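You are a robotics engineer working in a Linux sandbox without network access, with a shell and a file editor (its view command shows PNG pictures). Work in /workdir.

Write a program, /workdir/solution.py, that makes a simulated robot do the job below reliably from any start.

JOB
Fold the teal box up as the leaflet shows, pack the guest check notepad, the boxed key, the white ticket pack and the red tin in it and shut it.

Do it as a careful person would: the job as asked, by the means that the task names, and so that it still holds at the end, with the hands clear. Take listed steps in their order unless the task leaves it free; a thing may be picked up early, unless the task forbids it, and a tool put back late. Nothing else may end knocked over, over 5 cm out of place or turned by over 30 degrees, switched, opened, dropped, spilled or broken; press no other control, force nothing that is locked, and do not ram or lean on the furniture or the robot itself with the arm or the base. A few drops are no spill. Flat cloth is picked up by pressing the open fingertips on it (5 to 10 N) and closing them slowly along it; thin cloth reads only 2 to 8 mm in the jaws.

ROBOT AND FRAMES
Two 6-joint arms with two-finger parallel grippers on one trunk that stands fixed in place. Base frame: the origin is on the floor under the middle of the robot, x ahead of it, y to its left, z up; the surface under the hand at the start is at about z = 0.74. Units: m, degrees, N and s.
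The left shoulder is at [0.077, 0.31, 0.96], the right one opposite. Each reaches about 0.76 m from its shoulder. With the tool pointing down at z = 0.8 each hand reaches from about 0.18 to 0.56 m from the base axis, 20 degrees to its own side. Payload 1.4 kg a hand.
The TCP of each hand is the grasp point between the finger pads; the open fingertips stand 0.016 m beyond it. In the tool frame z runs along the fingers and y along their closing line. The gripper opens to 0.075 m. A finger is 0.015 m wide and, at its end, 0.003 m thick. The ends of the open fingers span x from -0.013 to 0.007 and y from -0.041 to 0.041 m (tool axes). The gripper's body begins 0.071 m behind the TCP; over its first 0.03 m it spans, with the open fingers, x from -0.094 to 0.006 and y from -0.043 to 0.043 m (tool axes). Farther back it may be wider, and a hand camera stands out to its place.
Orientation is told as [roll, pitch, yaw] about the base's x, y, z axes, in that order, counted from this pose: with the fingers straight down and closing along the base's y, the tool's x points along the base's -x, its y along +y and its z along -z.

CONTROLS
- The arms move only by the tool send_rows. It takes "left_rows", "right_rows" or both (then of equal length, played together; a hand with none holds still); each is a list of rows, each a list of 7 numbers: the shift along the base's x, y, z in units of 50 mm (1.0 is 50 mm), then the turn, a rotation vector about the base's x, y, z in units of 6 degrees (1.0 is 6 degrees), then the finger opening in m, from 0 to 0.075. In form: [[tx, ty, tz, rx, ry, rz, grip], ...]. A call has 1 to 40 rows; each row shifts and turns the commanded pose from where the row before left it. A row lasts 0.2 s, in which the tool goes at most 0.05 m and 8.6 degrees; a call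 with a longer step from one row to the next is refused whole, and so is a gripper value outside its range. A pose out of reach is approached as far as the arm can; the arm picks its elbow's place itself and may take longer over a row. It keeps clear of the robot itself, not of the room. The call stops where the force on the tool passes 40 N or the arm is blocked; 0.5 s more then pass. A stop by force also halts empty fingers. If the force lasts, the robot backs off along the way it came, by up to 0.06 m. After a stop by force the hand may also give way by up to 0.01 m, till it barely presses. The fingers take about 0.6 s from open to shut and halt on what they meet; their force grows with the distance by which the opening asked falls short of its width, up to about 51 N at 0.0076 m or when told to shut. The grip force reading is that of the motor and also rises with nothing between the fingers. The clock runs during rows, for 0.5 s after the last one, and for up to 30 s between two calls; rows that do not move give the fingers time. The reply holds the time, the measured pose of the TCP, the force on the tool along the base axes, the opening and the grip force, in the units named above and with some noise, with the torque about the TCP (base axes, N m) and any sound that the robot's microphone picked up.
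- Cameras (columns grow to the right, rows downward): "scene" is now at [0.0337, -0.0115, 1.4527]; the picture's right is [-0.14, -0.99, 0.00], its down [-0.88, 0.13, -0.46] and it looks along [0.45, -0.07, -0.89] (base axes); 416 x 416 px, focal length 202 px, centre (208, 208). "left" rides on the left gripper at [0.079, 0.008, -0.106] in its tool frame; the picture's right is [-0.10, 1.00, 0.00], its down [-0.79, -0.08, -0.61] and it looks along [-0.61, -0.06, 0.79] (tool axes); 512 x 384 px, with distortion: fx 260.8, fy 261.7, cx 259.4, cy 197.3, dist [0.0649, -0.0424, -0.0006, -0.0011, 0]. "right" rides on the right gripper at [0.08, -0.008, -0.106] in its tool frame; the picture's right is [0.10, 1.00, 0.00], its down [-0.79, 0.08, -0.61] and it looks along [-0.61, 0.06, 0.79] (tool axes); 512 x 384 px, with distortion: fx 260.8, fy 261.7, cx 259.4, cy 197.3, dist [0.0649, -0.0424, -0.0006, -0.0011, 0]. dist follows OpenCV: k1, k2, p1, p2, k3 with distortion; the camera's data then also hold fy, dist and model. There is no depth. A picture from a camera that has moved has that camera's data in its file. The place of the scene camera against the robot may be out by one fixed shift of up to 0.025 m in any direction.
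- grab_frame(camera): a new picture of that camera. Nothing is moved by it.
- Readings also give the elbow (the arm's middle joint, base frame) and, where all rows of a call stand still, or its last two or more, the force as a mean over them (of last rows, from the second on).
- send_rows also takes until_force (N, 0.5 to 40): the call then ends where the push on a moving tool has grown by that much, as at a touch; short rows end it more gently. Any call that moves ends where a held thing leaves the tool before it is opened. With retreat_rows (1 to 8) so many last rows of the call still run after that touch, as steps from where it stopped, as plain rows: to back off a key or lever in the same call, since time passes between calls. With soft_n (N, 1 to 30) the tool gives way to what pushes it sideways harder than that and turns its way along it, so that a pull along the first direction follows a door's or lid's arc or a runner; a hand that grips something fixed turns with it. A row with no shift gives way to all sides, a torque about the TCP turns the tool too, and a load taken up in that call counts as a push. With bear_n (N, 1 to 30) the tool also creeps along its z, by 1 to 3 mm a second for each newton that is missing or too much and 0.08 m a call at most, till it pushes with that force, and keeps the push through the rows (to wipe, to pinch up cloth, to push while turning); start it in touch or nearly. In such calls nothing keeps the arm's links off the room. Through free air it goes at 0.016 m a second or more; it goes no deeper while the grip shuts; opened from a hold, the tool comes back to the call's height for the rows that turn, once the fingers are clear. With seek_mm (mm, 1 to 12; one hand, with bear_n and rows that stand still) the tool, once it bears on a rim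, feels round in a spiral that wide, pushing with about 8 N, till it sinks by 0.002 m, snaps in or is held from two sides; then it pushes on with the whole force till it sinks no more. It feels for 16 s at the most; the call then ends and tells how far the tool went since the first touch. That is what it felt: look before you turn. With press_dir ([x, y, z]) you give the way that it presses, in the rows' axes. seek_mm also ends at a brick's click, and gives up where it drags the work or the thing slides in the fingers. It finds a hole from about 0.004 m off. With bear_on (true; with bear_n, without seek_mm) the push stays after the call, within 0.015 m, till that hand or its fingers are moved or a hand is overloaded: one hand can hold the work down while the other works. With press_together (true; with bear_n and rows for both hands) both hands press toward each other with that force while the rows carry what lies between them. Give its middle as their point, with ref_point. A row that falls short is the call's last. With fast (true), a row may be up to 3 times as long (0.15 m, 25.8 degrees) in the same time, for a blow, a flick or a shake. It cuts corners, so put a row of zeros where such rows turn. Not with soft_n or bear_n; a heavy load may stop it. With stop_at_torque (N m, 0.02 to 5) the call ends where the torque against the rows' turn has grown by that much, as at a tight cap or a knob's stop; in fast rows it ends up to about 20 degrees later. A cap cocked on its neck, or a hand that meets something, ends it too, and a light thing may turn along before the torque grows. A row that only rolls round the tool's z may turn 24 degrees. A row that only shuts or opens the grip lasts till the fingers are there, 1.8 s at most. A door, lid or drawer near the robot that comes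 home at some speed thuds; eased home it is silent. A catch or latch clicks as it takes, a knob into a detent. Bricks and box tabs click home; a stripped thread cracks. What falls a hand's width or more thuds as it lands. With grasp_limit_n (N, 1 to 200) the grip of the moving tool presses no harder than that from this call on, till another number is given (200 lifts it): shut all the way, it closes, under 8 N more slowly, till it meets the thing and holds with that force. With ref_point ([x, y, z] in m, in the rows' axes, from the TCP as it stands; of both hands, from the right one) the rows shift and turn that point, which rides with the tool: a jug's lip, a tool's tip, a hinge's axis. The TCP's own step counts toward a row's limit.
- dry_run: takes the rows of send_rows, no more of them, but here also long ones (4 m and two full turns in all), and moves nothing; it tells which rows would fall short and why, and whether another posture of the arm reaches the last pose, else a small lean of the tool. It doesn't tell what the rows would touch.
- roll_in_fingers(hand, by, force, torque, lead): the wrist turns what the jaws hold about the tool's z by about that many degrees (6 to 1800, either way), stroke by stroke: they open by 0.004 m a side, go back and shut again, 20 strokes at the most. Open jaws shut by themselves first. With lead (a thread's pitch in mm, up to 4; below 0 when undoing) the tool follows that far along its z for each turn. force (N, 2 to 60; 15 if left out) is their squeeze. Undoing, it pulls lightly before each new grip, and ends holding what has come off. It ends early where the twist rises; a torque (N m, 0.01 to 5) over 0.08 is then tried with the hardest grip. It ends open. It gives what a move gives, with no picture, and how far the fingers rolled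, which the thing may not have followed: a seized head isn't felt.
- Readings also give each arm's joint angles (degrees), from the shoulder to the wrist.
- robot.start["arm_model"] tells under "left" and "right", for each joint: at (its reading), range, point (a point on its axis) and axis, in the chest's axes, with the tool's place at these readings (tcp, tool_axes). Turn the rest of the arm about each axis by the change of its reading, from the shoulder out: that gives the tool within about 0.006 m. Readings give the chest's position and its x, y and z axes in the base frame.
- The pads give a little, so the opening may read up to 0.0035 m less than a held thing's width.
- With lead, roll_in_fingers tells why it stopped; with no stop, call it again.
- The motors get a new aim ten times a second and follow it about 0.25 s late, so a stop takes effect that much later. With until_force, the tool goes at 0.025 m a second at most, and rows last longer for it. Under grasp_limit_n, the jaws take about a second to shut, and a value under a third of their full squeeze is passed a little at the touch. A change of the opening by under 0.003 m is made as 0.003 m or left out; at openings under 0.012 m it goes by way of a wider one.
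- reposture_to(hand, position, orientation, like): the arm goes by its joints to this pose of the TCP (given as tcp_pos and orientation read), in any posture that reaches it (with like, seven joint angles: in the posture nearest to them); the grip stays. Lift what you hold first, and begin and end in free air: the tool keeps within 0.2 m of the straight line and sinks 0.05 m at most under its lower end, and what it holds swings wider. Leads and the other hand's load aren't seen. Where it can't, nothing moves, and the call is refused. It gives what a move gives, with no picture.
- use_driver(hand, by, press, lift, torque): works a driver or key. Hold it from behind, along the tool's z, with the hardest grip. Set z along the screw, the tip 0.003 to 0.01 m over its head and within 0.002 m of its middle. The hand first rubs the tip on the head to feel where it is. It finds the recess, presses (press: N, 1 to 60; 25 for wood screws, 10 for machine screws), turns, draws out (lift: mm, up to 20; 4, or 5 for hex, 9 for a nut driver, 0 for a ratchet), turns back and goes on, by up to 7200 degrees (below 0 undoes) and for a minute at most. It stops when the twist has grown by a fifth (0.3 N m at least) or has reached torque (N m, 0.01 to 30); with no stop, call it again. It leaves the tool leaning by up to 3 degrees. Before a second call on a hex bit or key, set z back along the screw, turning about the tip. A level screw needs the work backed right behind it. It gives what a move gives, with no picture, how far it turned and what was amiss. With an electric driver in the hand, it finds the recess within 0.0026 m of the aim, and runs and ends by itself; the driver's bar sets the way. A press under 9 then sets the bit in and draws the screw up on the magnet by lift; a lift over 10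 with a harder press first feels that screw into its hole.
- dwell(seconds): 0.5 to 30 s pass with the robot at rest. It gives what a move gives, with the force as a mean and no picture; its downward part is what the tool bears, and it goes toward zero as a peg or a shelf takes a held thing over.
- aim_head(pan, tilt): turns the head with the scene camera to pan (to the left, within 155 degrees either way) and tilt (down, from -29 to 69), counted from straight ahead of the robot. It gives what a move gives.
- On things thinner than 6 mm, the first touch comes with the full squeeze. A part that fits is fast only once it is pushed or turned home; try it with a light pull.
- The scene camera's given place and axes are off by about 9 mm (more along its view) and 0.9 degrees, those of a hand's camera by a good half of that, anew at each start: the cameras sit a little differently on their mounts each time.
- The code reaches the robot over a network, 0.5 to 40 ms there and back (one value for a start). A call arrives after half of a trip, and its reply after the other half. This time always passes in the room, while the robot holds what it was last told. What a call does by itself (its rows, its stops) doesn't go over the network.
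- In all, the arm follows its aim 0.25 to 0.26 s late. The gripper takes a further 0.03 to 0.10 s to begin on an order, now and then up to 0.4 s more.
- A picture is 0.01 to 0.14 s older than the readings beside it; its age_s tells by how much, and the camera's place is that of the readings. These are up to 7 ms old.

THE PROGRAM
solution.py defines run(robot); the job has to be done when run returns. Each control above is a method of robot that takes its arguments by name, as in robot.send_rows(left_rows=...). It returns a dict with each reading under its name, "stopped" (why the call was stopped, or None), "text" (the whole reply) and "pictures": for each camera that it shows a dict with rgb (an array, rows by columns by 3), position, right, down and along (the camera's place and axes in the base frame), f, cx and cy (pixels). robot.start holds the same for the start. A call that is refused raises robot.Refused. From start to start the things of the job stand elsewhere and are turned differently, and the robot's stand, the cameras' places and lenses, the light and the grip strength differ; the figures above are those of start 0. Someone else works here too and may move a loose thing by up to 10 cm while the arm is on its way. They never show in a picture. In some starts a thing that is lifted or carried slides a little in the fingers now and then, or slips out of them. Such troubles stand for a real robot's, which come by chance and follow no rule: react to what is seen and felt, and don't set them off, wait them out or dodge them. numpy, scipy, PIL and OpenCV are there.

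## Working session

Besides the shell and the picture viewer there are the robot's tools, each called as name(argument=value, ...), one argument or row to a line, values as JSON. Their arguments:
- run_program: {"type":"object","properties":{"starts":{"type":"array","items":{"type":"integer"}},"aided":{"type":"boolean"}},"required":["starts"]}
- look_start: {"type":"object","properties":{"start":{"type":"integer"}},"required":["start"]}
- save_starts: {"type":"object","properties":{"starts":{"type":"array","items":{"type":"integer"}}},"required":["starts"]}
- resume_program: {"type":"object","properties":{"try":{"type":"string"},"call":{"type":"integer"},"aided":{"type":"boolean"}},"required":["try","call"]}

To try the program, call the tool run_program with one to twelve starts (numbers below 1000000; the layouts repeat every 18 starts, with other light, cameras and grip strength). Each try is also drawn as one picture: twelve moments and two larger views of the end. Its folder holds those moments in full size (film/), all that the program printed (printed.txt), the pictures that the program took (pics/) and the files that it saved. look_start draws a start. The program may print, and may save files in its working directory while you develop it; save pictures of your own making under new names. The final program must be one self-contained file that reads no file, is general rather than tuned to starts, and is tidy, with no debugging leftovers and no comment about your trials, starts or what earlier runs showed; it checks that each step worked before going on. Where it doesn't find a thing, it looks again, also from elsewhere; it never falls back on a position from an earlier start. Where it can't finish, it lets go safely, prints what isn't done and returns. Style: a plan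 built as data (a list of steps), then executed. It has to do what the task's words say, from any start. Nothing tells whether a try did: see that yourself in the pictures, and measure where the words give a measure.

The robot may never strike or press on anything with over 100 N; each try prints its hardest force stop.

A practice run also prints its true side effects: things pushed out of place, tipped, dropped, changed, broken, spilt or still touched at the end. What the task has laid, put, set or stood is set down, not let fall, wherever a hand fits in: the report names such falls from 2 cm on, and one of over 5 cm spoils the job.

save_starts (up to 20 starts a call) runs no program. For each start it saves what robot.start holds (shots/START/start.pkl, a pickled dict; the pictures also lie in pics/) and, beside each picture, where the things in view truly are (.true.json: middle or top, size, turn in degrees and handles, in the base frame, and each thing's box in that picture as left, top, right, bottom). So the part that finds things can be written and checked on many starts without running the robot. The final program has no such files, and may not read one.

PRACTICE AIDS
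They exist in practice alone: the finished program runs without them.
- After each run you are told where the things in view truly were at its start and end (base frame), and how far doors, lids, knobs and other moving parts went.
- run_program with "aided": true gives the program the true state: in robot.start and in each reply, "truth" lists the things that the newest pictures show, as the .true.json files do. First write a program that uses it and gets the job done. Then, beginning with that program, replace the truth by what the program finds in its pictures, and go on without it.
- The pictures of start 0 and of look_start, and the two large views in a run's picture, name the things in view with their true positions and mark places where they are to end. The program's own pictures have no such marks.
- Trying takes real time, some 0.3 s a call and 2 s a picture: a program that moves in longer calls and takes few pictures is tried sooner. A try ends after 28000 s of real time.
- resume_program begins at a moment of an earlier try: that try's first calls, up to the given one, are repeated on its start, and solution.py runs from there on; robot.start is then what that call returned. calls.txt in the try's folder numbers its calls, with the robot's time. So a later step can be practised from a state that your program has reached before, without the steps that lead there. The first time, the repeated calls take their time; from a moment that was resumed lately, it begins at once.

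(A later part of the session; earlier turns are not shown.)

```bash
cd /workdir; cat src/fit.py src/table.py
```

```text
def _rim():
    """Points along the outlines of the panels: panel, place, outward normal, and whether it is a crease."""
    rows = []
    for k, (name, (_, _, _, outline)) in enumerate(PANELS.items()):
        for a, b in zip(outline, np.roll(outline, -1, 0)):
            count = int(np.linalg.norm(b - a) / .005)
            normal = unit([b[1] - a[1], a[0] - b[0]])
            normal *= np.sign(np.dot(a - outline.mean(0), normal))
            for p in a + np.outer((np.arange(count) + .5) / max(count, 1), b - a):
                beyond = [n for n in NAMES if depth_inside(PANELS[n][3], p + normal * .0005) > 0]
                if not beyond or beyond[0] == PANELS[name][0]:
                    rows.append((k, [*p, 0], [*normal, 0], bool(beyond)))
    return [np.array(column) for column in zip(*rows)]


RIM_PANEL, RIM_POINT, RIM_NORMAL, RIM_CREASE = _rim()
RIM_MOVED = np.array([[n in carried_by(name) for n in NAMES[1:]] for name in NAMES])[RIM_PANEL]


def rim_points(box, names=NAMES, above=-1.0):
    """Where the rims of these panels are, as far as they are higher over the table than that."""
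    F = np.array([box.frames[n] for n in NAMES])[RIM_PANEL]
    P = np.einsum('nij,nj->ni', F[:, :3, :3], RIM_POINT) + F[:, :3, 3]
    return P[np.isin(RIM_PANEL, [NAMES.index(n) for n in names]) & (P[:, 2] > TABLE + above)]


def rim_in_view(view, box):
    """The rim points that the picture should show: number, place, pixel, outward direction in the picture."""
    F = np.array([box.frames[n] for n in NAMES])[RIM_PANEL]
    eye, up = view.T[:3, 3], F[:, :3, 2]
    face = np.sign(((eye - F[:, :3, 3]) * up).sum(1))[:, None]
    P = np.einsum('nij,nj->ni', F[:, :3, :3], RIM_POINT) + F[:, :3, 3] + up * (1 + face) * CARD / 2
    N = np.einsum('nij,nj->ni', F[:, :3, :3], RIM_NORMAL)
    uv = view.project(P)
    level = np.array([0] + [abs(box.angles[n]) < 12 for n in NAMES[1:]], bool)[RIM_PANEL]
    k = np.flatnonzero((sample(view.free, uv[None])[0] > 0) & (~RIM_CREASE | (level & (face[:, 0] > 0))))
    k = k[~box.hides(eye, P[k])]
    P, N, up, face, uv = P[k], N[k], up[k], face[k], uv[k]
    along = view.project(P + .001 * np.cross(N, up)) - uv
    out = np.column_stack([-along[:, 1], along[:, 0]]) / (np.linalg.norm(along, axis=1)[:, None] + 1e-9)
    cut_shows = ((eye - P) * N).sum(1)[:, None] > 0
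    out *= np.sign(((view.project(P + .001 * (N - .5 * cut_shows * face * up)) - uv) * out).sum(1))[:, None]
    return k, P, uv, out


def profiles(image, uv, out, steps):
    """The picture along short lines across an edge, averaged a little along it."""
    S = uv[:, None] + out[:, None] * steps[:, None]
    along = np.column_stack([-out[:, 1], out[:, 0]])[:, None]
    return np.mean([sample(image, S + k * along).astype(np.float32) for k in (-1.2, 0, 1.2)], 0)


def peaks(response, steps, reach):
    """For each line the offset of its best peak near the middle, and the peak's height."""
    inner = response[:, 1:-1]
    is_peak = (inner >= response[:, :-2]) & (inner >= response[:, 2:]) & (abs(steps[1:-1]) <= reach)
    j = (np.minimum(inner, 4) * is_peak * np.exp(-(steps[1:-1] / reach) ** 2)).argmax(1) + 1
    n = np.arange(len(j))
    a, b, c = response[n, j - 1], response[n, j], response[n, j + 1]
    return steps[j] + .5 * np.clip(.5 * (a - c) / (a - 2 * b + c - 1e-9), -.5, .5), b * is_peak[n, j - 1]


def rim_offsets(view, k, uv, out, reach):
    """By how many pixels the picture's edges lie outside the model's, and which were found."""
    steps = np.arange(-reach - 4, reach + 4.1, .5)
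    teal, light, free = (profiles(image, uv, out, steps) for image in (view.teal, view.light, view.free))
    cut = -ndimage.gaussian_filter1d(teal, 2, order=1) / .012 * (ndimage.maximum_filter1d(teal, 11) > .22)
    crease = ndimage.gaussian_filter1d(light, 2.5, order=2) / .0012 * (ndimage.minimum_filter1d(teal, 13) > .15)
    response = np.where(RIM_CREASE[k, None], crease * (reach <= 5), cut) * (ndimage.minimum_filter1d(free, 7) > .9)
    offset, height = peaks(response, steps, reach)
    return offset, height > 1


def evidence(views, box, names=NAMES):
    """How well the pictures bear out the cut edges of these panels: an edge that is met counts for it, one that is not against."""
    total = 0.0
    for view in views:
        k, _, uv, out = rim_in_view(view, box)
        meant = np.isin(RIM_PANEL[k], [NAMES.index(n) for n in names]) & ~RIM_CREASE[k]
        if meant.any():
            offset, found = rim_offsets(view, k[meant], uv[meant], out[meant], 2.5)
            total += np.sum(found * np.exp(-(offset / 2.5) ** 2) - .3)
    return total


def twist(x):
    return frame(Rot.from_rotvec(x[3:6]).as_matrix(), x[:3])


def untwist(T):
    return np.r_[T[:3, 3], Rot.from_matrix(T[:3, :3]).as_rotvec()]


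def rim_slopes(view, box, k, P, uv, out):
    """How the rim points move across their edges with the box's pose and with each crease."""
    G = np.stack([((view.project(P + 1e-4 * e) - uv) * out).sum(1) / 1e-4 for e in np.eye(3)], 1)
    R = box.T[:3, :3]
    bends = [(np.cross(box.frames[n][:3, :3] @ PANELS[n][2], P - apply(box.frames[n], PANELS[n][1])) * G).sum(1) for n in NAMES[1:]]
    return np.hstack([G @ R, np.cross(P - box.T[:3, 3], G) @ R, np.column_stack(bends) * RIM_MOVED[k]])


def fit_box(views, start, pose_sigma, angle_sigma, reaches):
    """Draws the model onto the edges in the pictures. Gives it, the share of its rim that was met, and the information."""
    sigma = np.r_[pose_sigma[:3], np.radians(pose_sigma[3:]), np.radians([angle_sigma.get(n, .01) for n in NAMES[1:]])]
    x, box, share, info = np.zeros(len(sigma)), start, 0.0, np.zeros((len(sigma),) * 2)
    for reach in reaches:
        slopes, offsets, expected = [], [], 0
        for view in views:
            k, P, uv, out = rim_in_view(view, box)
            if len(k) > 3:
                offset, found = rim_offsets(view, k, uv, out, reach)
                slopes.append(rim_slopes(view, box, k, P, uv, out)[found])
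                offsets.append(offset[found])
                expected += np.sum(~RIM_CREASE[k] | found)
        if not slopes:
            return start, 0.0, 0 * info
        J, r, step = np.vstack(slopes), np.concatenate(offsets), 0 * x
        for scale in np.maximum(reach * np.array([.5, .3, .2, .15]), .5):
            weight = 1 / (scale ** 2 + (r - J @ step) ** 2) ** 2 * scale ** 2 / 4
            info = J.T @ (J * weight[:, None])
            step = np.linalg.solve(info + np.diag(sigma ** -2), J.T @ (weight * r) - x / sigma ** 2)
        x += step
        box = Box(start.T @ twist(x), {n: start.angles[n] + d for n, d in zip(NAMES[1:], np.degrees(x[6:]))})
        share = np.sum(abs(r - J @ step) < 1.2) / max(expected, 40)
    return box, share, info


def place_by_outline(view, box, turns, span, cell=0.004):
    """Lays the box's outline over the teal patch in the picture, as both fall on the table."""
    n, m = int((span + .42) / cell), int(.42 / cell)
    middle, eye = np.array([*box.T[:2, 3], TABLE + CARD]), view.T[:3, 3]
    steps = np.arange(-n, n + 1) * cell
    uv = view.project(grid(frame(None, middle), steps, steps))
    votes = np.clip((sample(view.teal, uv) - .2) * 10, -1, 1) * sample(view.free, uv)
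    best = (-np.inf, box)
    for turn in turns:
        turned = box.at(about(EZ, middle, turn) @ box.T)
        shape = np.zeros((2 * m + 1,) * 2, np.uint8)
        for name in NAMES:
            P = turned.corners(name) - eye
            P = eye + P * (middle[2] - eye[2]) / np.minimum(P[:, 2:], -.02) - middle
            cv2.fillConvexPoly(shape, np.round((P[:, 1::-1] / cell + m) * 8).astype(np.int32), 1, shift=3)
        match = cv2.matchTemplate(votes.astype(np.float32), shape.astype(np.float32), cv2.TM_CCORR)
        i, j = np.unravel_index(match.argmax(), match.shape)
        score = match[i, j] * cell ** 2
        if score > best[0]:
            best = (score, box.at(shifted(turned.T, np.array([i + m - n, j + m - n, 0]) * cell)))
    return best[1], best[0]


THICK = .016
NOTEPAD, KEY, TICKETS, TIN = 'guest check notepad', 'boxed key', 'white ticket pack', 'red tin'
SIZES = {NOTEPAD: (.108, .054), KEY: (.146, .038), TICKETS: (.064, .032), TIN: (.04, .04)}

# Colours as (brightness, red, blue) against the table's mat, on a log scale: the least and the most of each.
TONE_STEP = (.15, .035, .04)
LOOKS = {NOTEPAD: [((-.5, -.24, .16), (.7, -.07, .32)), ((.3, -.2, .1), (.7, -.03, .3))],
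         KEY: [((-1.2, .08, -.12), (-.25, .2, .05)), ((-1.0, .1, -.4), (-.1, .22, -.1))],
         TICKETS: [((.05, .05, .01), (.7, .17, .11)), ((-.2, .12, .01), (.4, .28, .1))],
         TIN: [((-.9, .33, -.7), (.1, .95, .02))],
         'mat': [((-1.1, -.03, -.03), (.08, .025, .03))],
         'card': [((-1.5, -1.3, -.1), (.5, -.35, .2))],
         'wood': [((0, .14, -.4), (.6, .26, -.1))],
         'grey': [((-.3, -.03, .09), (.5, .04, .16)), ((-2.5, -.05, -.05), (-1.2, .05, .15))]}

# Colours that a thing takes on in a glare, though they are not its alone.
GLARES = {NOTEPAD: [((0, -.12, .04), (.7, .08, .2))], TICKETS: [((.12, -.02, 0), (.7, .1, .16))],
          KEY: [((-1.3, .03, -.5), (0, .32, .06))], TIN: [((-.4, .17, -.7), (.5, .4, -.14))]}


def tones(rgb, mat):
    c = np.log((rgb + 8) / (mat + 8))
    return np.stack([c.mean(-1), c[..., 0] - c[..., 1], c[..., 2] - c[..., 1]], -1)


def unlike(tone, looks):
    """How far colours lie outside those of a kind of thing."""
    return np.min([np.linalg.norm((tone - np.clip(tone, *ends)) / TONE_STEP, axis=-1) for ends in looks], 0)


def sheen(brightness, cell):
    """How much brighter than the mat the surroundings of each cell are."""
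    every = int(.012 / cell)
    return cv2.resize(np.maximum(ndimage.median_filter(brightness[::every, ::every], 13), 0), brightness.shape[::-1])


def mat_colour(views, box):
    """The commonest colour round the far part of the flat box."""
    P = grid(box.T, np.arange(-.22, .22, .008), np.arange(-.25, .38, .008)).reshape(-1, 3)
    depth = np.max([depth_inside(PANELS[n][3], apply(inv(box.T), P)[:, :2]) for n in NAMES], 0)
    P = P[None, (depth < -.015) & (depth > -.06) & (P[:, 0] > box.T[0, 3] - .04)]
    colours = np.vstack([sample(v.smooth, uv)[(sample(v.free, uv) > 0) & (sample(v.teal, uv) < .15)] for v in views for uv in [v.project(P)]])
    tone = tones(colours, 0) / (.3, .04, .04)
    alike = np.linalg.norm(tone[::10, None] - tone, axis=2) < 1
    return np.median(colours[alike[alike.sum(1).argmax()]], 0)


def footprint(name, T, margin=0.0):
    length, width = np.array(SIZES[name]) / 2 + margin
    return apply(T, [(-length, -width, 0), (length, -width, 0), (length, width, 0), (-length, width, 0)])


def match_thing(view, mat, box, name, middle, span, cell, yaws, doubt):
    """The places, at the height of the middle and within a span of it, that look most like a thing, and how much so.
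    The thing's top has to show its colours, and the table or the card has to show round its outline."""
    length, width = SIZES[name]
    sight = view.T[:3, 3] - middle
    foot = sight * (1, 1, 0) * THICK / sight[2]
    reach = int((np.hypot(length, width) / 2 + np.linalg.norm(foot) + .016) / cell)
    steps = np.arange(-int(span / cell) - reach, int(span / cell) + reach + 1) * cell
    P = grid(frame(None, middle + THICK * EZ), steps, steps)
    uv = view.project(P)
    blur = .002 / cell * (view.camera in HANDS)
    tone, free = tones(ndimage.gaussian_filter(sample(view.smooth, uv), (blur, blur, 0)), mat), sample(view.free, uv)
    tone[..., 0] -= sheen(tone[..., 0] * free, cell)
    far = {kind: unlike(tone, looks) for kind, looks in LOOKS.items()}
    on_box = sample(view.covered([box.corners(n) for n in NAMES], 8), uv)
    ground = np.clip(2 - np.minimum(far['mat'], far['card'] + 2 * (on_box == 0)), 0, 1)
    votes = np.min([far[kind] for kind in LOOKS if kind != name], 0) - 1.5 * far[name]
    votes = np.clip(np.maximum(votes, .8 * np.minimum(far['mat'], 1) - unlike(tone, GLARES[name])), -1, 1) * free
    ground = ground * free - 2 * np.maximum(votes, 0)
    P = P[reach:-reach, reach:-reach] - THICK * EZ
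    near = np.arange(-reach, reach + 1) * cell

    def match(yaw):
        x, y, _ = np.moveaxis([abs(grid(inv(frame(rot(EZ, yaw), share * foot)), near, near)) for share in (0, .5, 1)], -1, 0)
        outside = np.hypot(x, y) - width / 2 if name == TIN else np.maximum(x - length / 2, y - width / 2)
        face, ring = np.clip(.5 - outside[0] / cell, 0, 1), np.clip(.5 + (.006 - abs(outside.min(0) - .008)) / cell, 0, 1)
        return sum(cv2.matchTemplate(image.astype(np.float32), (mask / mask.sum()).astype(np.float32), cv2.TM_CCORR)
                   for image, mask in ((votes, face), (ground * .7, ring)))

    scores = np.array([match(yaw) for yaw in yaws[:1 if name == TIN else None]]) - doubt(P)
    best = scores.max(0)
    tops = np.argwhere(best == ndimage.maximum_filter(best, int(.05 / cell)))
    return [(frame(rot(EZ, yaws[scores[:, i, j].argmax()]), P[i, j]), best[i, j]) for i, j in tops[np.argsort(-best[tuple(tops.T)])[:4]]]


def stands_out(view, mat, name, T):
    """How clearly a thing is set off from what lies round it, on the side where it is least so: from 0 to 1."""
    size, contrasts = np.array([*SIZES[name], 0]) / 2, [1]
    for out in (EX, EY, -EX, -EY):
        edge = size * (out + np.outer(np.linspace(-.5, .5, 9), np.cross(EZ, out)) * (.5 if name == TIN else 1))
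        facing = np.dot(apply(inv(T), view.T[:3, 3]) - size * out, out) > 0
        uv = view.project(apply(T, [edge - .007 * out + THICK * EZ, edge + .008 * out + THICK * EZ * (not facing)]))
        free = sample(view.free, uv).all(0)
        if free.sum() > 3:
            inner, outer = np.median(tones(sample(view.smooth, uv), mat)[:, free], 1)
            contrasts.append(np.linalg.norm((inner - outer) / TONE_STEP))
    return min(contrasts)


def find_thing(view, mat, box, name, middle, span, doubt):
    rough = match_thing(view, mat, box, name, middle, span, .003, range(0, 180, 6), doubt)
    fine = [match_thing(view, mat, box, name, T[:3, 3], .018, .0015, yaw_of(T) + np.arange(-8, 9, 2), doubt)[0]
            for T, score in rough if score > rough[0][1] - .7]
    return max(((T, score - .7 * (1 - stands_out(view, mat, name, T))) for T, score in fine), key=lambda find: find[1])


class Table:
    """The table top as one picture from above shows it: its edges, and what stands on it and has to be kept clear of.
    That is all that is neither mat nor part of the job: low at the front of the table, tall at its back."""
    CELL, CORNER, SHAPE = .005, np.array([0, -.95, TABLE]), (200, 310)

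    def __init__(self, view, mat, box, things):
        self.cells = grid(frame(None, self.CORNER), *(np.arange(n) * self.CELL for n in self.SHAPE))
        uv = view.project(self.cells)
        colours = sample(view.smooth, uv)
        tone = tones(colours, mat)
        even = np.linalg.norm([ndimage.gaussian_gradient_magnitude(tone[..., k], .7) / most for k, most in enumerate((.05, .025, .025))], axis=0) < 1
        plain, shiny = (ndimage.binary_opening(even & mask & (sample(view.free, uv) > 0), np.ones((3, 3))) for mask in
                        (unlike(tone, LOOKS['mat']) < 1, (unlike(tone * (0, 1, 1), LOOKS['mat']) < 1) | (colours.max(-1) > 245)))
        blank = self.distance([box.corners(n) for n in NAMES])
        ours = (blank < .015) | (self.distance([footprint(name, T) for name, T in things.items()]) < .025)
        reached = ndimage.binary_propagation(plain & (blank < .03), mask=plain | (ours & (blank > .015)))
        self.bare = ndimage.binary_propagation(plain & reached, mask=shiny)
        self.front = np.percentile(self.cells[self.bare, 0], .3) - .015
        self.left = np.percentile(self.cells[self.bare, 1], 99.7) + .015
        taken = ndimage.binary_opening(~ndimage.binary_dilation(self.bare) & ~ours & (self.inset(self.cells) > .025), np.ones((5, 5)))
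        tall = taken & (self.cells[..., 0] > self.front + .33)
        self.clutter = ndimage.binary_opening(taken, np.ones((18, 18)))
        self.low, self.tall = ((ndimage.distance_transform_edt(~mask) - 1) * self.CELL for mask in (taken, tall))

    def distance(self, outlines):
        mask = np.ones(self.SHAPE, np.uint8)
        for outline in outlines:
            cv2.fillConvexPoly(mask, np.round((outline - self.CORNER)[:, 1::-1] / self.CELL).astype(np.int32), 0)
        return ndimage.distance_transform_edt(mask) * self.CELL + mask.all()

    def read(self, field, points):
        i, j = np.moveaxis(np.clip((points - self.CORNER)[..., :2] / self.CELL + .5, 0, np.subtract(self.SHAPE, 1)).astype(int), -1, 0)
        return field[i, j]

    def inset(self, points):
        """How far points lie inside the near and the left edge."""
        return np.minimum(points[..., 0] - self.front, self.left - points[..., 1])

    def clearance(self, points):
        """How far points keep from the obstacles. The tall ones lean back a little."""
        height = points[..., 2] - TABLE
        return np.minimum(np.maximum(self.read(self.low, points), height - .05),
                          np.maximum(self.read(self.tall, points - .15 * height[..., None] * EX), height - .28))
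```

```bash
cd /workdir; cat src/rig.py src/calib.py
```

```text
class Failed(Exception):
    """A step that did not come off."""


class Rig:
    """The two arms and the cameras. Its poses are real ones: the motors' readings put right by the calibration."""

    def __init__(self, robot):
        self.robot = robot
        self.reply = robot.start
        self.table, self.head, self.clicks = None, None, 0
        self.forget_calibration()
        self.aim = {h: self.read_pose(h) for h in HANDS}
        self.grip = {h: float(np.clip(self.gap(h), 0, OPEN)) for h in HANDS}

    def forget_calibration(self):
        self.offsets = {h: np.zeros(6) for h in HANDS}
        self.mounts = {camera: np.eye(4) for camera in (*HANDS, 'scene')}

    def call(self, control, **arguments):
        try:
            self.reply = {**self.reply, 'stopped': None, 'heard': '', **getattr(self.robot, control)(**arguments)}
        except self.robot.Refused as refusal:
            raise Failed(f'{control} was refused: {refusal}') from None
        self.clicks += str(self.reply['heard']).count('click')
        return self.reply

    def gap(self, hand):
        return self.reply[hand + '_finger_gap']

    def force(self, hand):
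        return np.array(self.reply[hand + '_contact_force'])

    def torque(self, hand):
        return np.array(self.reply[hand + '_wrist_torque'])

    def read_pose(self, hand):
        R = Rot.from_euler('xyz', self.reply[hand + '_orientation'], degrees=True).as_matrix()
        return frame(R @ DOWN, self.reply[hand + '_tcp_pos'])

    def to_real(self, hand, T):
        return forward(hand, inverse(hand, T) + self.offsets[hand])

    def to_motor(self, hand, T):
        """The pose to ask the motors for, held within their range."""
        return forward(hand, np.clip(inverse(hand, T) - self.offsets[hand], *(Q_RANGE + (.5, -.5)).T))

    def pose(self, hand):
        return self.to_real(hand, self.read_pose(hand))

    def target(self, hand):
        return self.to_real(hand, self.aim[hand])

    def joints(self, hand):
        return inverse(hand, self.pose(hand))

    def room(self, hand, poses, spare=0.0):
        """By how many degrees poses keep within the arm's range, or by how many millimetres off what stands on the table."""
        room = joint_room(hand, poses, self.offsets[hand], spare)
        if self.table is None:
            return room
        return np.minimum(room, 1000 * self.table.clearance(apply_all(poses, HAND_OUTLINE)).min(-1))

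    def rows_to(self, stations, step, turn):
        """Cuts the way from the hands' aims through the stations into pieces of one row each."""
        last, rows = {h: self.aim[h] for h in stations[0]}, []
        for station in stations:
            length = max(max(np.linalg.norm(T[:3, 3] - last[h][:3, 3]) / step, np.linalg.norm(turn_between(last[h], T)) / turn)
                         for h, (T, _) in station.items())
            pieces = max(int(np.ceil(length - 1e-6)), 1)
            rows += [{h: (blend(last[h], T, (k + 1) / pieces), gap) for h, (T, gap) in station.items()} for k in range(pieces)]
            last = {h: T for h, (T, _) in station.items()}
        return rows

    def send(self, rows, options):
        """Plays rows. Gives the number of the one in which they were stopped, or None."""
        arguments = {}
        for h in rows[0]:
            poses = [self.aim[h]] + [row[h][0] for row in rows]
            arguments[h + '_rows'] = [np.r_[(B - A)[:3, 3] / .05, turn_between(A, B) / 6, row[h][1]].tolist()
                                      for A, B, row in zip(poses, poses[1:], rows)]
        reply = self.call('send_rows', **arguments, **options)
        done = len(rows)
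        if reply['stopped']:
            done = min(int(re.search(r'row (\d+)|$', reply['stopped'])[1] or done), done)
        for h, (T, gap) in rows[done - 1].items():
            self.aim[h], self.grip[h] = T, gap
        if reply['stopped']:
            self.aim = {h: self.read_pose(h) for h in HANDS}
        for h in rows[0]:
            if reply['stopped'] or f'{h} hand out of reach' in reply['text']:
                self.take_up(h, self.read_pose(h))
        self.reply['stopped'] = reply['stopped']
        return done - 1 if reply['stopped'] else None

    def take_up(self, hand, T):
        """Rows only tell changes, and after a stop it is not known what they start from: this sets the hand's aim outright."""
        self.aim[hand] = T
        with contextlib.suppress(Failed):
            self.call('reposture_to', hand=hand, position=T[:3, 3].tolist(), like=self.reply[hand + '_joint angles'],
                      orientation=Rot.from_matrix(T[:3, :3] @ DOWN).as_euler('xyz', degrees=True).tolist())

    def move(self, paths, grip=None, step=0.04, turn=7.0, rest=0, **options):
        """Takes the hands through lists of poses, in step with each other. Tells whether they got to the end.

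        A hand's grip is one opening, or one for each of its poses."""
        hands, count = {*paths, *(grip or {})}, max(map(len, paths.values()), default=1)
        ways = {h: [self.to_motor(h, T) for T in paths.get(h, ())] or [self.aim[h]] for h in HANDS}
        gaps = {h: np.broadcast_to({**self.grip, **(grip or {})}[h], count) for h in HANDS}
        stations = [{h: (ways[h][min(i, len(ways[h]) - 1)], float(gaps[h][i])) for h in HANDS} for i in range(count)]
        rows = self.rows_to(stations + stations[-1:] * rest, step, turn)
        while rows:
            stop = self.send([{h: row[h] for h in hands} for row in rows[:40]], options)
            if stop is None:
                rows = rows[40:]
            elif 'left the tool' in self.reply['stopped']:
                hands, rows = HANDS, self.rows_to(rows[min(stop + 1, len(rows) - 1):], step, turn)
            else:
                return False
        return True

    def make_up(self, hand, T):
        """Makes up for what the soft arm has stayed short of a pose, along the table."""
        for _ in range(2):
            miss = (T - self.pose(hand))[:3, 3] * (1, 1, 0)
            if np.linalg.norm(miss) > .002:
                self.move({hand: [shifted(self.target(hand), np.clip(.8 * miss, -.012, .012))]}, rest=1)

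    def route(self, hand, T, height):
        """A way through free air: ease off whatever the hand presses on, straight up to a height, over by the joints, straight down."""
        pressing = np.linalg.norm((self.target(hand) - self.pose(hand))[:3, 3]) > .015
        start = self.pose(hand) if pressing else self.target(hand)
        height = min(height, max(start[2, 3], T[2, 3])) if np.linalg.norm((T - start)[:2, 3]) < .04 else height
        up, down = ([shifted(end, EZ * rise) for rise in np.linspace(0, most, int(np.ceil(most / .045)) + 1)]
                    for end in (start, T) for most in [max(height - end[2, 3], 0)])
        a, b = (np.clip(inverse(hand, way[-1]), *Q_RANGE.T) for way in (up, down))
        count = int(max(np.abs(b - a).max() / 7, np.linalg.norm(down[-1][:3, 3] - up[-1][:3, 3]) / .035)) + 1
        s = np.linspace(0, 1, count + 1)[1:, None]

        def over(reach_first):
            share = s + reach_first * s * (1 - s) * (-1, 1, 1, 1, -1, -1)
            return [shifted(P, EZ * max(height - P[2, 3], 0)) for q in a + (b - a) * share for P in [forward(hand, q)]]

        best = max(map(over, (0, 1, -1)), key=lambda way: self.room(hand, np.array(way[:-1])).min(initial=20) if count > 1 else 0)
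        return [start] * 3 * int(pressing) + up[1:] + best[:-1] + down[::-1]

    def travel(self, targets, height=TABLE + .13, **options):
        if not self.move({h: self.route(h, T, height) for h, T in targets.items()}, step=.048, turn=8.4, **options):
            raise Failed(f"an arm was stopped on its way: {self.reply['stopped']}")
        if any(np.linalg.norm((T - self.pose(h))[:3, 3]) > .04 for h, T in targets.items()):
            raise Failed('an arm did not get where it was sent')

    def park_pose(self, hand):
        return frame(rot(EZ, 30 * SIDE[hand]) @ DOWN, [.24, .45 * SIDE[hand], 1.0])

    def park(self, *hands):
        away = [h for h in hands if np.linalg.norm((self.target(h) - self.park_pose(h))[:3, 3]) > .03]
        if away:
            self.travel({h: self.park_pose(h) for h in away}, height=TABLE + .19)

    def aim_head(self, pan, tilt):
        if self.head != (pan, tilt):
            self.call('aim_head', pan=pan, tilt=tilt)
            self.head = (pan, tilt)

    def look(self, camera):
        view = View(self.call('grab_frame', camera=camera)['pictures'][camera])
        view.camera, view.told = camera, view.T
        view.tool = self.read_pose(camera) if camera in HANDS else None
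        view.T = self.camera_pose(view)
        for hand in HANDS:
            parts = arm_parts(hand, self.joints(hand), self.gap(hand))
            view.free &= 1 - view.covered(parts[:FINGER_PARTS + 1] if hand == camera else parts, 4 if camera == 'scene' else 7)
        return view

    def camera_pose(self, view):
        if view.tool is None:
            return view.told @ self.mounts['scene']
        return self.to_real(view.camera, view.tool) @ inv(view.tool) @ view.told @ self.mounts[view.camera]


# Leans of the hand (outward, sideways, about itself) from which it looks at the flat box to learn its own errors.
SURVEY = {'right': [(0, 0, 0), (-22, 0, -85), (10, 35, -30), (-25, -30, 25), (28, -20, 70), (0, 10, 100), (-12, -40, -50)],
          'left': [(0, 0, 0), (-15, 10, 60), (25, 30, 20), (5, -30, -25), (35, -10, -45), (10, 0, -85), (-10, 20, -20)]}
HEAD_POSES = [(-10, 60), (-25, 54), (8, 54)]


def leaning(hand, point, outward, sideways, spin):
    """Tool axes for a hand near a point, counted from the plane of its arm."""
    pan = np.degrees(np.arctan2(point[1] - .3 * SIDE[hand], point[0] - .06))
    return rot(EZ, pan) @ rot(EY, -outward) @ rot(EX, sideways) @ rot(EZ, spin) @ DOWN


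def survey_pose(rig, hand, box, lean, lens):
    """A pose with that lean from which the hand's camera sees much of the box's outline, widely spread."""
    rim = apply(box.T, RIM_POINT[~RIM_CREASE])
    mount = inv(lens.tool) @ lens.told
    options = []
    for point in block(np.arange(.24, .56, .04), np.arange(-.5, .25, .05), (TABLE + .13, TABLE + .19)):
        T = frame(leaning(hand, point, *lean), point)
        if joint_room(hand, T) > 8 and rig.table.clearance(apply(T, HAND_OUTLINE)).min() > .055:
            P = apply(inv(T @ mount), rim)
            uv = lens.pixels(P)
            seen = sample(lens.free, uv[None])[0] > 0
            if seen.sum() > 30:
                options.append((np.sum(seen / np.linalg.norm(P, axis=1)) * np.linalg.det(np.cov(uv[seen].T)) ** .5, T))
    return max(options, key=lambda option: option[0])[1] if options else None


def finger_ends(hand):
    """The points of the open fingers that the hand's camera sees as their ends."""
    return block((.0035,), np.array([-1, 1]) * (OPEN / 2 + .0021) - .001 * SIDE[hand], (.014,))


def finger_pixels(views):
    """The ends of what stays dark in all of a hand's pictures."""
    view, pixels = views[0], []
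    light = np.percentile([v.smooth[..., 1] for v in views], 60, axis=0)
    for u, v in np.round(view.pixels(apply(inv(view.told) @ view.tool, finger_ends(view.camera)))).astype(int):
        patch = cv2.resize(light[v - 35:v + 35, u - 30:u + 30], None, fx=4, fy=4, interpolation=cv2.INTER_CUBIC)
        labels, _ = ndimage.label(patch < np.mean(np.percentile(patch, (3, 60))))
        rows, columns = np.nonzero(labels == np.bincount(labels[-1], minlength=2)[1:].argmax() + 1)
        end = rows < rows.min() + 20
        pixels.append([u - 30 + (columns[end].mean() - 1.5) / 4, v - 35 + (rows[end].mean() - 1.5) / 4])
    return np.array(pixels)


def sighting(view, box, turns, span):
    """The flat box as one picture has it: its pose in the camera's axes and a weight, or None."""
    rough, _ = place_by_outline(view, box, turns, span)
    reaches = (6, 4, 3, 3, 2, 2) if view.camera == 'scene' else (20, 14, 10, 7, 5, 4, 3, 3)
    found, share, info = fit_box([view], rough, (.03, .03, .03, 4, 4, 5), {}, reaches)
    if share < .55:
        return None
    unexplained = np.diag(np.r_[[.001] * 3, [.0035] * 3] ** 2)
    spread = np.linalg.inv(info[:6, :6] + np.eye(6)) + unexplained
    return view, inv(view.T) @ found.T, np.linalg.cholesky(np.linalg.inv(spread)).T


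def solve_calibration(rig, sightings, fingers, box):
    """Sets the joint offsets and camera mounts that make all sightings agree, and gives the box's place."""
    sigma = np.r_[[1.2, 1.2, 1.2, 3, 3, 3] * 2, [.005, .005, .007, .007, .007, .007] * 2,
                  [.02, .02, .02, .012, .012, .012], .2, .2, 30, .002]
    start = level(*box.T[:2, 3], yaw_of(box.T))

    def adopt(u):
        p = u * sigma
        rig.offsets = {'left': p[:6], 'right': p[6:12]}
        rig.mounts = {'left': twist(p[12:18]), 'right': twist(p[18:24]), 'scene': twist(p[24:30])}
        return start @ frame(rot(EZ, p[32]), [p[30], p[31], p[33]])

    def misfit(u):
        T = adopt(u)
        errors = [W @ untwist(inv(rig.camera_pose(view) @ seen) @ T) for view, seen, W in sightings]
        errors += [(view.pixels(apply(inv(view.told @ rig.mounts[view.camera]) @ view.tool, finger_ends(view.camera))) - uv).ravel()
                   for view, uv in fingers]
        return np.concatenate([e / (1 + e @ e / 40) ** .25 for e in errors] + [u])

    return box.at(adopt(least_squares(misfit, np.zeros(len(sigma)), ftol=1e-4).x))


def find_blank(rig):
    for pan, tilt in HEAD_POSES:
        rig.aim_head(pan, tilt)
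        seen = sighting(rig.look('scene'), Box(level(.42, -.15, 0)), range(0, 360, 4), .35)
        if seen is not None:
            return seen
    raise Failed('the flat box was not found')


def calibrate(rig):
    """Uses the flat box as the target that shows the errors of the arms and cameras. Gives the box and the pictures."""
    rig.forget_calibration()
    rig.travel({h: rig.park_pose(h) for h in HANDS}, grip=dict.fromkeys(HANDS, OPEN))
    view, place, _ = first = find_blank(rig)
    box = Box(view.T @ place)
    rig.table = Table(view, mat_colour([view], box), box, {})
    sightings, fingers = [first], []
    for hand in ('right', 'left'):
        views = [rig.look(hand)]
        for lean in SURVEY[hand]:
            T = survey_pose(rig, hand, box, lean, views[0])
            if T is not None:
                rig.travel({hand: T}, rest=2)
                views.append(rig.look(hand))
                seen = sighting(views[-1], box, range(-12, 13, 3), .06)
                if seen is not None:
                    sightings.append(seen)
                    box = solve_calibration(rig, sightings, fingers, box)
        fingers.append((views[0], finger_pixels(views)))
        rig.park(hand)
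    last = find_blank(rig)
    drift = untwist(inv(view.told @ place) @ last[0].told @ last[1])
    if np.hypot(*drift[:2]) > .006 or abs(drift[5]) > .025:
        raise Failed('the box moved while it was being measured')
    box = solve_calibration(rig, sightings + [last], fingers, box)
    views = {camera: [view for view, _, _ in sightings + [last] if view.camera == camera] for camera in (*HANDS, 'scene')}
    if min(len(views[hand]) for hand in HANDS) < 3:
        raise Failed('a hand camera did not make out the box')
    for view in sum(views.values(), []):
        view.T = rig.camera_pose(view)
    return box, views
```

```bash
cd /workdir; cat src/job.py src/plan.py
```

```text
HERE = np.eye(4)[None]
SPAN = {'side': WALL, 'front': WALL, 'inner': INNER_Y - INNER_END, 'wing': WING_X - LID_X, 'flap': FLAP_END - LID_END}


def crease_frame(box, name, along=0.0):
    """Axes on a crease: x the way its panel points when flat, y along the crease, z off the panel it hangs on."""
    parent, point, axis, _ = PANELS[name]
    return box.frames[parent] @ frame(np.column_stack([np.cross(EZ, axis), -axis, EZ]), point + along * np.abs(axis))


def polar(radius, degrees):
    return radius * np.array([np.cos(np.radians(degrees)), np.sin(np.radians(degrees))])


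class Stance:
    """The right hand over a crease, its jaws closing across it. Places are (outward, up) from the crease;
    side tells how far outward of the jaws' middle the fingertip lies that is meant."""

    def __init__(self, box, name, along, slant, flip):
        self.name, self.along, self.slant, self.flip = name, along, slant, flip
        self.length = SPAN[name.rstrip('+-')]
        self.pin = np.array([-.75 * self.length, CARD / 2])
        self.anchor(box)

    def anchor(self, box):
        self.K = crease_frame(box, self.name, self.along)

    def point(self, place):
        return apply(self.K, [place[0], 0, place[1]])

    def pose(self, lean, place, side=0.0):
        R = self.K[:3, :3] @ rot(EY, -lean) @ rot(EX, self.slant) @ axes(-EZ, self.flip * EY)
        return tip_pose(R, self.point(place), self.flip * side)

    def pressing(self, force, lean, place, side=0.0, spot=None):
        outward, up = (0, -force) if np.isscalar(force) else force
        spot = (0, self.flip * side, TIP) if spot is None else spot
        return loaded('right', self.pose(lean, place, side), self.K[:3, :3] @ [outward, 0, up], spot)

    def spanning(self, inner, outer):
        """Lean, place and opening that put the two fingertips at these places."""
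        apart = np.subtract(outer, inner)
        return np.degrees(np.arctan2(apart[1], apart[0])), inner + apart / 2, min(np.linalg.norm(apart), OPEN)

    def tip(self, rig, side=0.0):
        return apply(inv(self.K) @ rig.pose('right'), [0, self.flip * side, TIP])[::2]

    def lean(self, rig):
        return self.spanning(self.tip(rig), self.tip(rig, .01))[0]


class Way:
    """One way of doing something: the hand, the poses that decide it, how awkward it is, how far the hand keeps off
    the card, the points that it presses on, of which the first has to have the table under it, and how hard it presses."""

    def __init__(self, how, hand, poses, cost=0.0, room=np.inf, rests=(), force=0.0):
        self.how, self.hand, self.cost, self.room, self.force = how, hand, cost, room, force
        self.poses, self.rests = np.array(poses), np.array(rests)


class Job:
    """The robot, and what it knows of the box and the things."""

    def __init__(self, robot):
        self.rig = Rig(robot)
        self.box, self.doubts, self.views = None, (), []
        self.mats, self.things, self.missed = {}, {}, {}

    def right(self, path=(), gap=None, **options):
        """A move of the right hand alone."""
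        return self.rig.move({'right': path} if len(path) else {}, None if gap is None else {'right': gap}, **options)

    def holds_card(self, least=.0005, most=.004):
        return least < self.rig.gap('right') < most

    def expect(self, angles, *doubts):
        """Notes how the creases should stand after what comes next, and how they may stand instead."""
        self.box, self.doubts = self.box.bent(angles), doubts

    def observe(self, *cameras):
        """Finds the box again from the head and from these hands, and settles the doubts about its creases."""
        views = self.views = [self.rig.look(camera) for camera in ('scene', *cameras)]
        loose = set().union(*self.doubts)
        sigma = {n: 8 if n in loose else 3 if abs(angle) > 3 else .5 for n, angle in self.box.angles.items()}

        def fitted(start):
            return fit_box(views, start, (.015, .015, .0015, .4, .4, 5), sigma, (20, 14, 10, 7, 5, 4, 3, 3))[:2]

        states = [self.box.bent(angles) for angles in ({}, *self.doubts)]
        for turn, span in ((12, .05), (45, .15)):
            starts = [self.box] + [place_by_outline(views[0], state, range(-turn, turn + 1, 3), span)[0] for state in (states[0], states[-1])]
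            near, _ = max(map(fitted, starts), key=lambda fit: fit[1])
            fits = [fitted(state.at(near.T)) for state in states]
            best = int(np.argmax([evidence(views, box) + 10 * (k == 0) for k, (box, _) in enumerate(fits)]))
            box, share = fits[best]
            note('observe', self, cameras, fits, best)
            if share > .42:
                seen = {n: box.angles[n] for n in loose} if best else {}
                if cameras:
                    self.doubts = ()
                elif best:
                    self.doubts = (*self.doubts, {n: self.box.angles[n] for n in loose})
                self.box = self.box.bent(seen).at(level(*box.T[:2, 3], yaw_of(box.T)))
                return
        raise Failed('the box does not look as it should')

    def gauge(self, name, angles):
        """Takes for a crease that one of these angles which the last pictures bear out best."""
        carried = [n for n in NAMES if name in carried_by(n)]
        scores = ndimage.gaussian_filter1d([evidence(self.views, self.box.bent({name: angle}), carried) for angle in angles], .7)
        note('gauge', self, name, angles[scores.argmax()], scores.max())
        if scores.max() > 4:
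            self.box = self.box.bent({name: angles[scores.argmax()]})

    def merit(self, way, moves=HERE):
        """How good a way is after each of these moves of what it works on. It is far below zero where it cannot be done."""
        poses = moves[:, None] @ way.poses
        room, cost = np.minimum(self.rig.room(way.hand, poses, 2.2 * way.force).min(1), way.room), way.cost
        if len(way.rests):
            rests = apply_all(moves, way.rests)
            inset = 1000 * self.rig.table.inset(rests)
            room, cost = np.minimum(room, inset[:, 0]), cost + 4 * (inset.min(1) < 0) + 8 * (self.off_things(rests).min(1) < .02)
        stretch = np.maximum(60 - inverse(way.hand, poses)[..., 2].min(1), 0)
        return np.minimum(room, 12) - cost - stretch / 5 - 100 * (room < 0)

    def best(self, ways, what):
        way = max(ways, key=lambda way: self.merit(way)[0], default=None)
        note('choose', self, what, way)
        if way is None or self.merit(way)[0] < -50:
            raise Failed(f'no hand gets at {what}')
        return way

    def choose(self, ways, what):
        return self.best(ways, what).how

    def places(self, yaws):
        """Places for the box on the free part of the table."""
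        front = self.rig.table.front
        places = np.array([level(x, y, yaw) for x in np.arange(front + .06, front + .28, .015)
                           for y in np.arange(-.46, -.15, .02) for yaw in yaws])
        return places[self.lying_room(places) > 0]

    def rims_at(self, places):
        return apply_all(places @ inv(self.box.T), rim_points(self.box)[::3])

    def lying_room(self, places):
        """By how many millimetres the box would keep off the obstacles at these places, and far enough on the table."""
        table = self.rig.table
        floor = apply_all(places @ inv(self.box.T), self.box.corners('floor'))
        return 1000 * np.minimum(table.clearance(self.rims_at(places)).min(1) - .008, table.inset(floor).min(1) + .04)

    def loose_things(self):
        """The things that are not in the box."""
        return {name: T for name, T in self.things.items() if not inside(self.box, T)}

    def off_things(self, points):
        """How far points keep from the loose things."""
        table = self.rig.table
        return table.read(table.distance([footprint(name, T) for name, T in self.loose_things().items()]), points)


def slide_path(start, goal):
    """The box's places on a straight slide. It turns so that its lid never points away from the robot."""
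    first, last = ((yaw_of(T) + 80) % 360 - 80 for T in (start, goal))
    count = int(max(abs(last - first) / 8, np.linalg.norm(goal[:3, 3] - start[:3, 3]) / .03)) + 2
    return np.array([level(x, y, yaw) for x, y, yaw in np.linspace([*start[:2, 3], first], [*goal[:2, 3], last], count)])


def handle_ways(box):
    for name, slant, flip in itertools.product(('side-', 'side+'), (0, 15, -15), (1, -1)):
        if box.angles[name] > 60:
            s = Stance(box, name, 0, slant, flip)
            yield Way(s, 'right', [s.pose(0, (0, .03)), s.pose(0, (0, .11))], abs(slant) / 5)


def slide(job, goal):
    """Takes the box by a side wall and slides it to a place, or as far toward it as one grip allows."""
    rig, path = job.rig, slide_path(job.box.T, goal)
    rig.park('left')
    clear_away(job, path)
    moves = path @ inv(job.box.T)
    merits = {way: np.minimum.accumulate(job.merit(way, moves)) for way in handle_ways(job.box)}
    count = max((np.sum(merit > -50) for merit in merits.values()), default=0)
    if count < 2:
        return nudge(job, (goal - job.box.T)[:3, 3])
    way = max(merits, key=lambda way: merits[way][count - 1])
    note('slide', job, way, path[count - 1])
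    rig.travel({'right': way.poses[1]}, grip={'right': .056}, height=TABLE + .19, rest=1)
    job.observe('right')
    way.how.anchor(job.box)
    job.right([way.how.pose(0, (0, .03))], step=.025, rest=1)
    job.right(gap=0, grasp_limit_n=200, rest=2)
    if not job.holds_card():
        raise Failed('the side wall is not between the fingers')
    job.right(moves[1:count] @ way.poses[0], step=.015, turn=4, rest=2)
    job.box = job.box.at(path[count - 1])
    rig.make_up('right', moves[count - 1] @ way.poses[0])
    job.right(gap=.035, rest=1)
    job.right([moves[count - 1] @ way.poses[1]], rest=2)
    job.observe('right')


def nudge(job, shift):
    """Shifts a box that has no wall to take it by, with the fingertips pressed on its floor."""
    rig, ways = job.rig, []
    for x, y, spin in itertools.product((0, -.04, .04, -.07, .07), (0, -.04, .04), (0, 90, -90)):
        point = apply(job.box.T, [x, y, CARD])
        T = tip_pose(leaning('right', point, 0, 0, spin), point)
        ways.append(Way(T, 'right', [T, shifted(T, shift), shifted(T, .07 * EZ)], 50 * np.hypot(x, y),
                        clear_of(rim_points(job.box, above=.008), [T], .03), [point], 12))
    T = job.choose(ways, 'the box to shift it')
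    note('nudge', job, shift)
    rig.travel({'right': shifted(T, .015 * EZ)}, grip={'right': .03})
    job.right([T], step=.006)
    job.right([loaded('right', T, -9 * EZ)], step=.015, rest=1)
    job.right([loaded('right', shifted(T, share * shift), 4 * unit(shift) - 9 * EZ) for share in np.linspace(0, 1, 6)], step=.012, rest=2)
    job.box = job.box.at(shifted(job.box.T, (rig.pose('right') - T)[:3, 3] * (1, 1, 0)))
    job.right([shifted(rig.pose('right'), z * EZ) for z in (0, .07)], rest=1)
    job.observe('right')


def arrange(job, *needs):
    """Sees to it that the box lies where each need, a list of ways, can be met well, with no thing in the way."""
    origin, needs = inv(job.box.T), [[way for way in need if way.room > 0] for need in needs]
    if not all(needs):
        raise Failed('the card leaves the hand no room')

    def worth(places):
        merit = np.min([np.max([job.merit(way, places @ origin) for way in need], 0) for need in needs], 0)
        crowded = job.off_things(job.rims_at(places)).min(1) < .015
        return np.minimum(merit, 9) + np.clip(job.lying_room(places), -20, 15) / 5 - 5 * crowded

    has_handle = any(handle_ways(job.box))
    if worth(job.box.T[None]) < (9 if has_handle else -5):
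        places = job.places(range(-30, 46, 5) if has_handle else [yaw_of(job.box.T)])
        worths = worth(places)
        for least in (2.5, 5, 7, 9, 12):
            moves = inv(job.box.T) @ places
            effort = 8 * np.linalg.norm(moves[:, :2, 3], axis=1) + np.arccos(np.clip(moves[:, 0, 0], -1, 1))
            gains = worths - worth(job.box.T[None]) - effort
            note('arrange', job, worth(job.box.T[None]), worths, gains, places)
            if gains.max(initial=0) < least:
                break
            slide(job, places[gains.argmax()])
    clear_away(job, [job.box.T])


def turn_lid_left(job):
    """A box that lies with its lid to the right is first turned crosswise, with the lid toward the robot."""
    for _ in range(3):
        if abs(yaw_of(job.box.T)) < 105:
            return
        places = job.places([90])
        rooms = [min(job.lying_room(slide_path(job.box.T, place)[2:]).min(), 15) for place in places]
        inset = job.rig.table.inset(places[:, :3, 3])
        slide(job, places[np.argmax(rooms - 100 * abs(inset - .14) - 40 * abs(places[:, 1, 3] + .28))])
    raise Failed('the box would not turn round')


def survey(job):
    """Calibrates on the flat box and maps the table."""
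    job.box, views = calibrate(job.rig)
    job.mats = {camera: mat_colour(views[camera], job.box) for camera in views}
    job.rig.table = Table(views['scene'][-1], job.mats['scene'], job.box, {})


def find_things(job):
    """Finds the things, and maps the table again without them."""
    rig = job.rig
    for name in SLOTS:
        locate(job, name)
    rig.park(*HANDS)
    rig.aim_head(*HEAD_POSES[0])
    rig.table = Table(rig.look('scene'), job.mats['scene'], job.box, job.things)


def let_go(job):
    """Opens the hands where they are, draws them back from the work and parks them."""
    rig = job.rig
    for hand in ('right', 'left'):
        if rig.pose(hand)[2, 3] < TABLE + .17:
            rig.move({hand: [rig.pose(hand)]}, grip={hand: min(rig.gap(hand) + .02, OPEN)}, rest=2)
            back = rig.pose(hand) @ frame(None, -.03 * EZ)
            rig.move({hand: [back, shifted(back, .04 * EZ)]}, step=.02)
        try:
            rig.park(hand)
        except Failed:
            rig.call('reposture_to', hand=hand, position=rig.park_pose(hand)[:3, 3].tolist(), orientation=[0, 0, 30 * SIDE[hand]])
            rig.aim[hand] = rig.read_pose(hand)


PLAN = [('find the box', survey, ()),
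        ('find the things', find_things, ()),
        ('fold up one side', fold_side, (1,)),
        ('turn the box so that its lid is on the left', turn_lid_left, ()),
        ('fold up the other side', fold_side, (2,)),
        ('loosen the inner wall', loosen_inner_wall, ()),
        ('turn in the ears', fold_ears, ()),
        ('fold up the front wall and roll the inner wall over the ears', fold_front, ()),
        ('fold up the first wing', fold_panel, ('wing-',)),
        ('fold up the second wing', fold_panel, ('wing+',)),
        ('fold up the flap', fold_panel, ('flap',)),
        ('fold up the back wall', fold_back, ()),
        ('lay the box ready for packing', lay_ready, ()),
        *((f'pack the {name}', pack, (name,)) for name in SLOTS),
        ('shut the lid', shut, ())]
ATTEMPTS = 4


def carry_out(job, step, arguments):
    """Does a step. After a failure the hands let go, the box is looked at anew and the step is tried again."""
    for attempt in range(ATTEMPTS):
        try:
            if attempt:
                let_go(job)
            if attempt and job.mats:
                job.observe()
            return step(job, *arguments)
        except Failed as failure:
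            note('failed', job, failure)
            if attempt == ATTEMPTS - 1:
                raise


def run(robot):
    job = Job(robot)
    for k, (_, step, arguments) in enumerate(PLAN):
        try:
            carry_out(job, step, arguments)
        except Failed as failure:
            print(f'Stopped: {failure}. Not done: ' + '; '.join(what for what, _, _ in PLAN[k:]) + '.')
            with contextlib.suppress(Failed):
                let_go(job)
            return
    print('The box is folded, packed and shut.')
```

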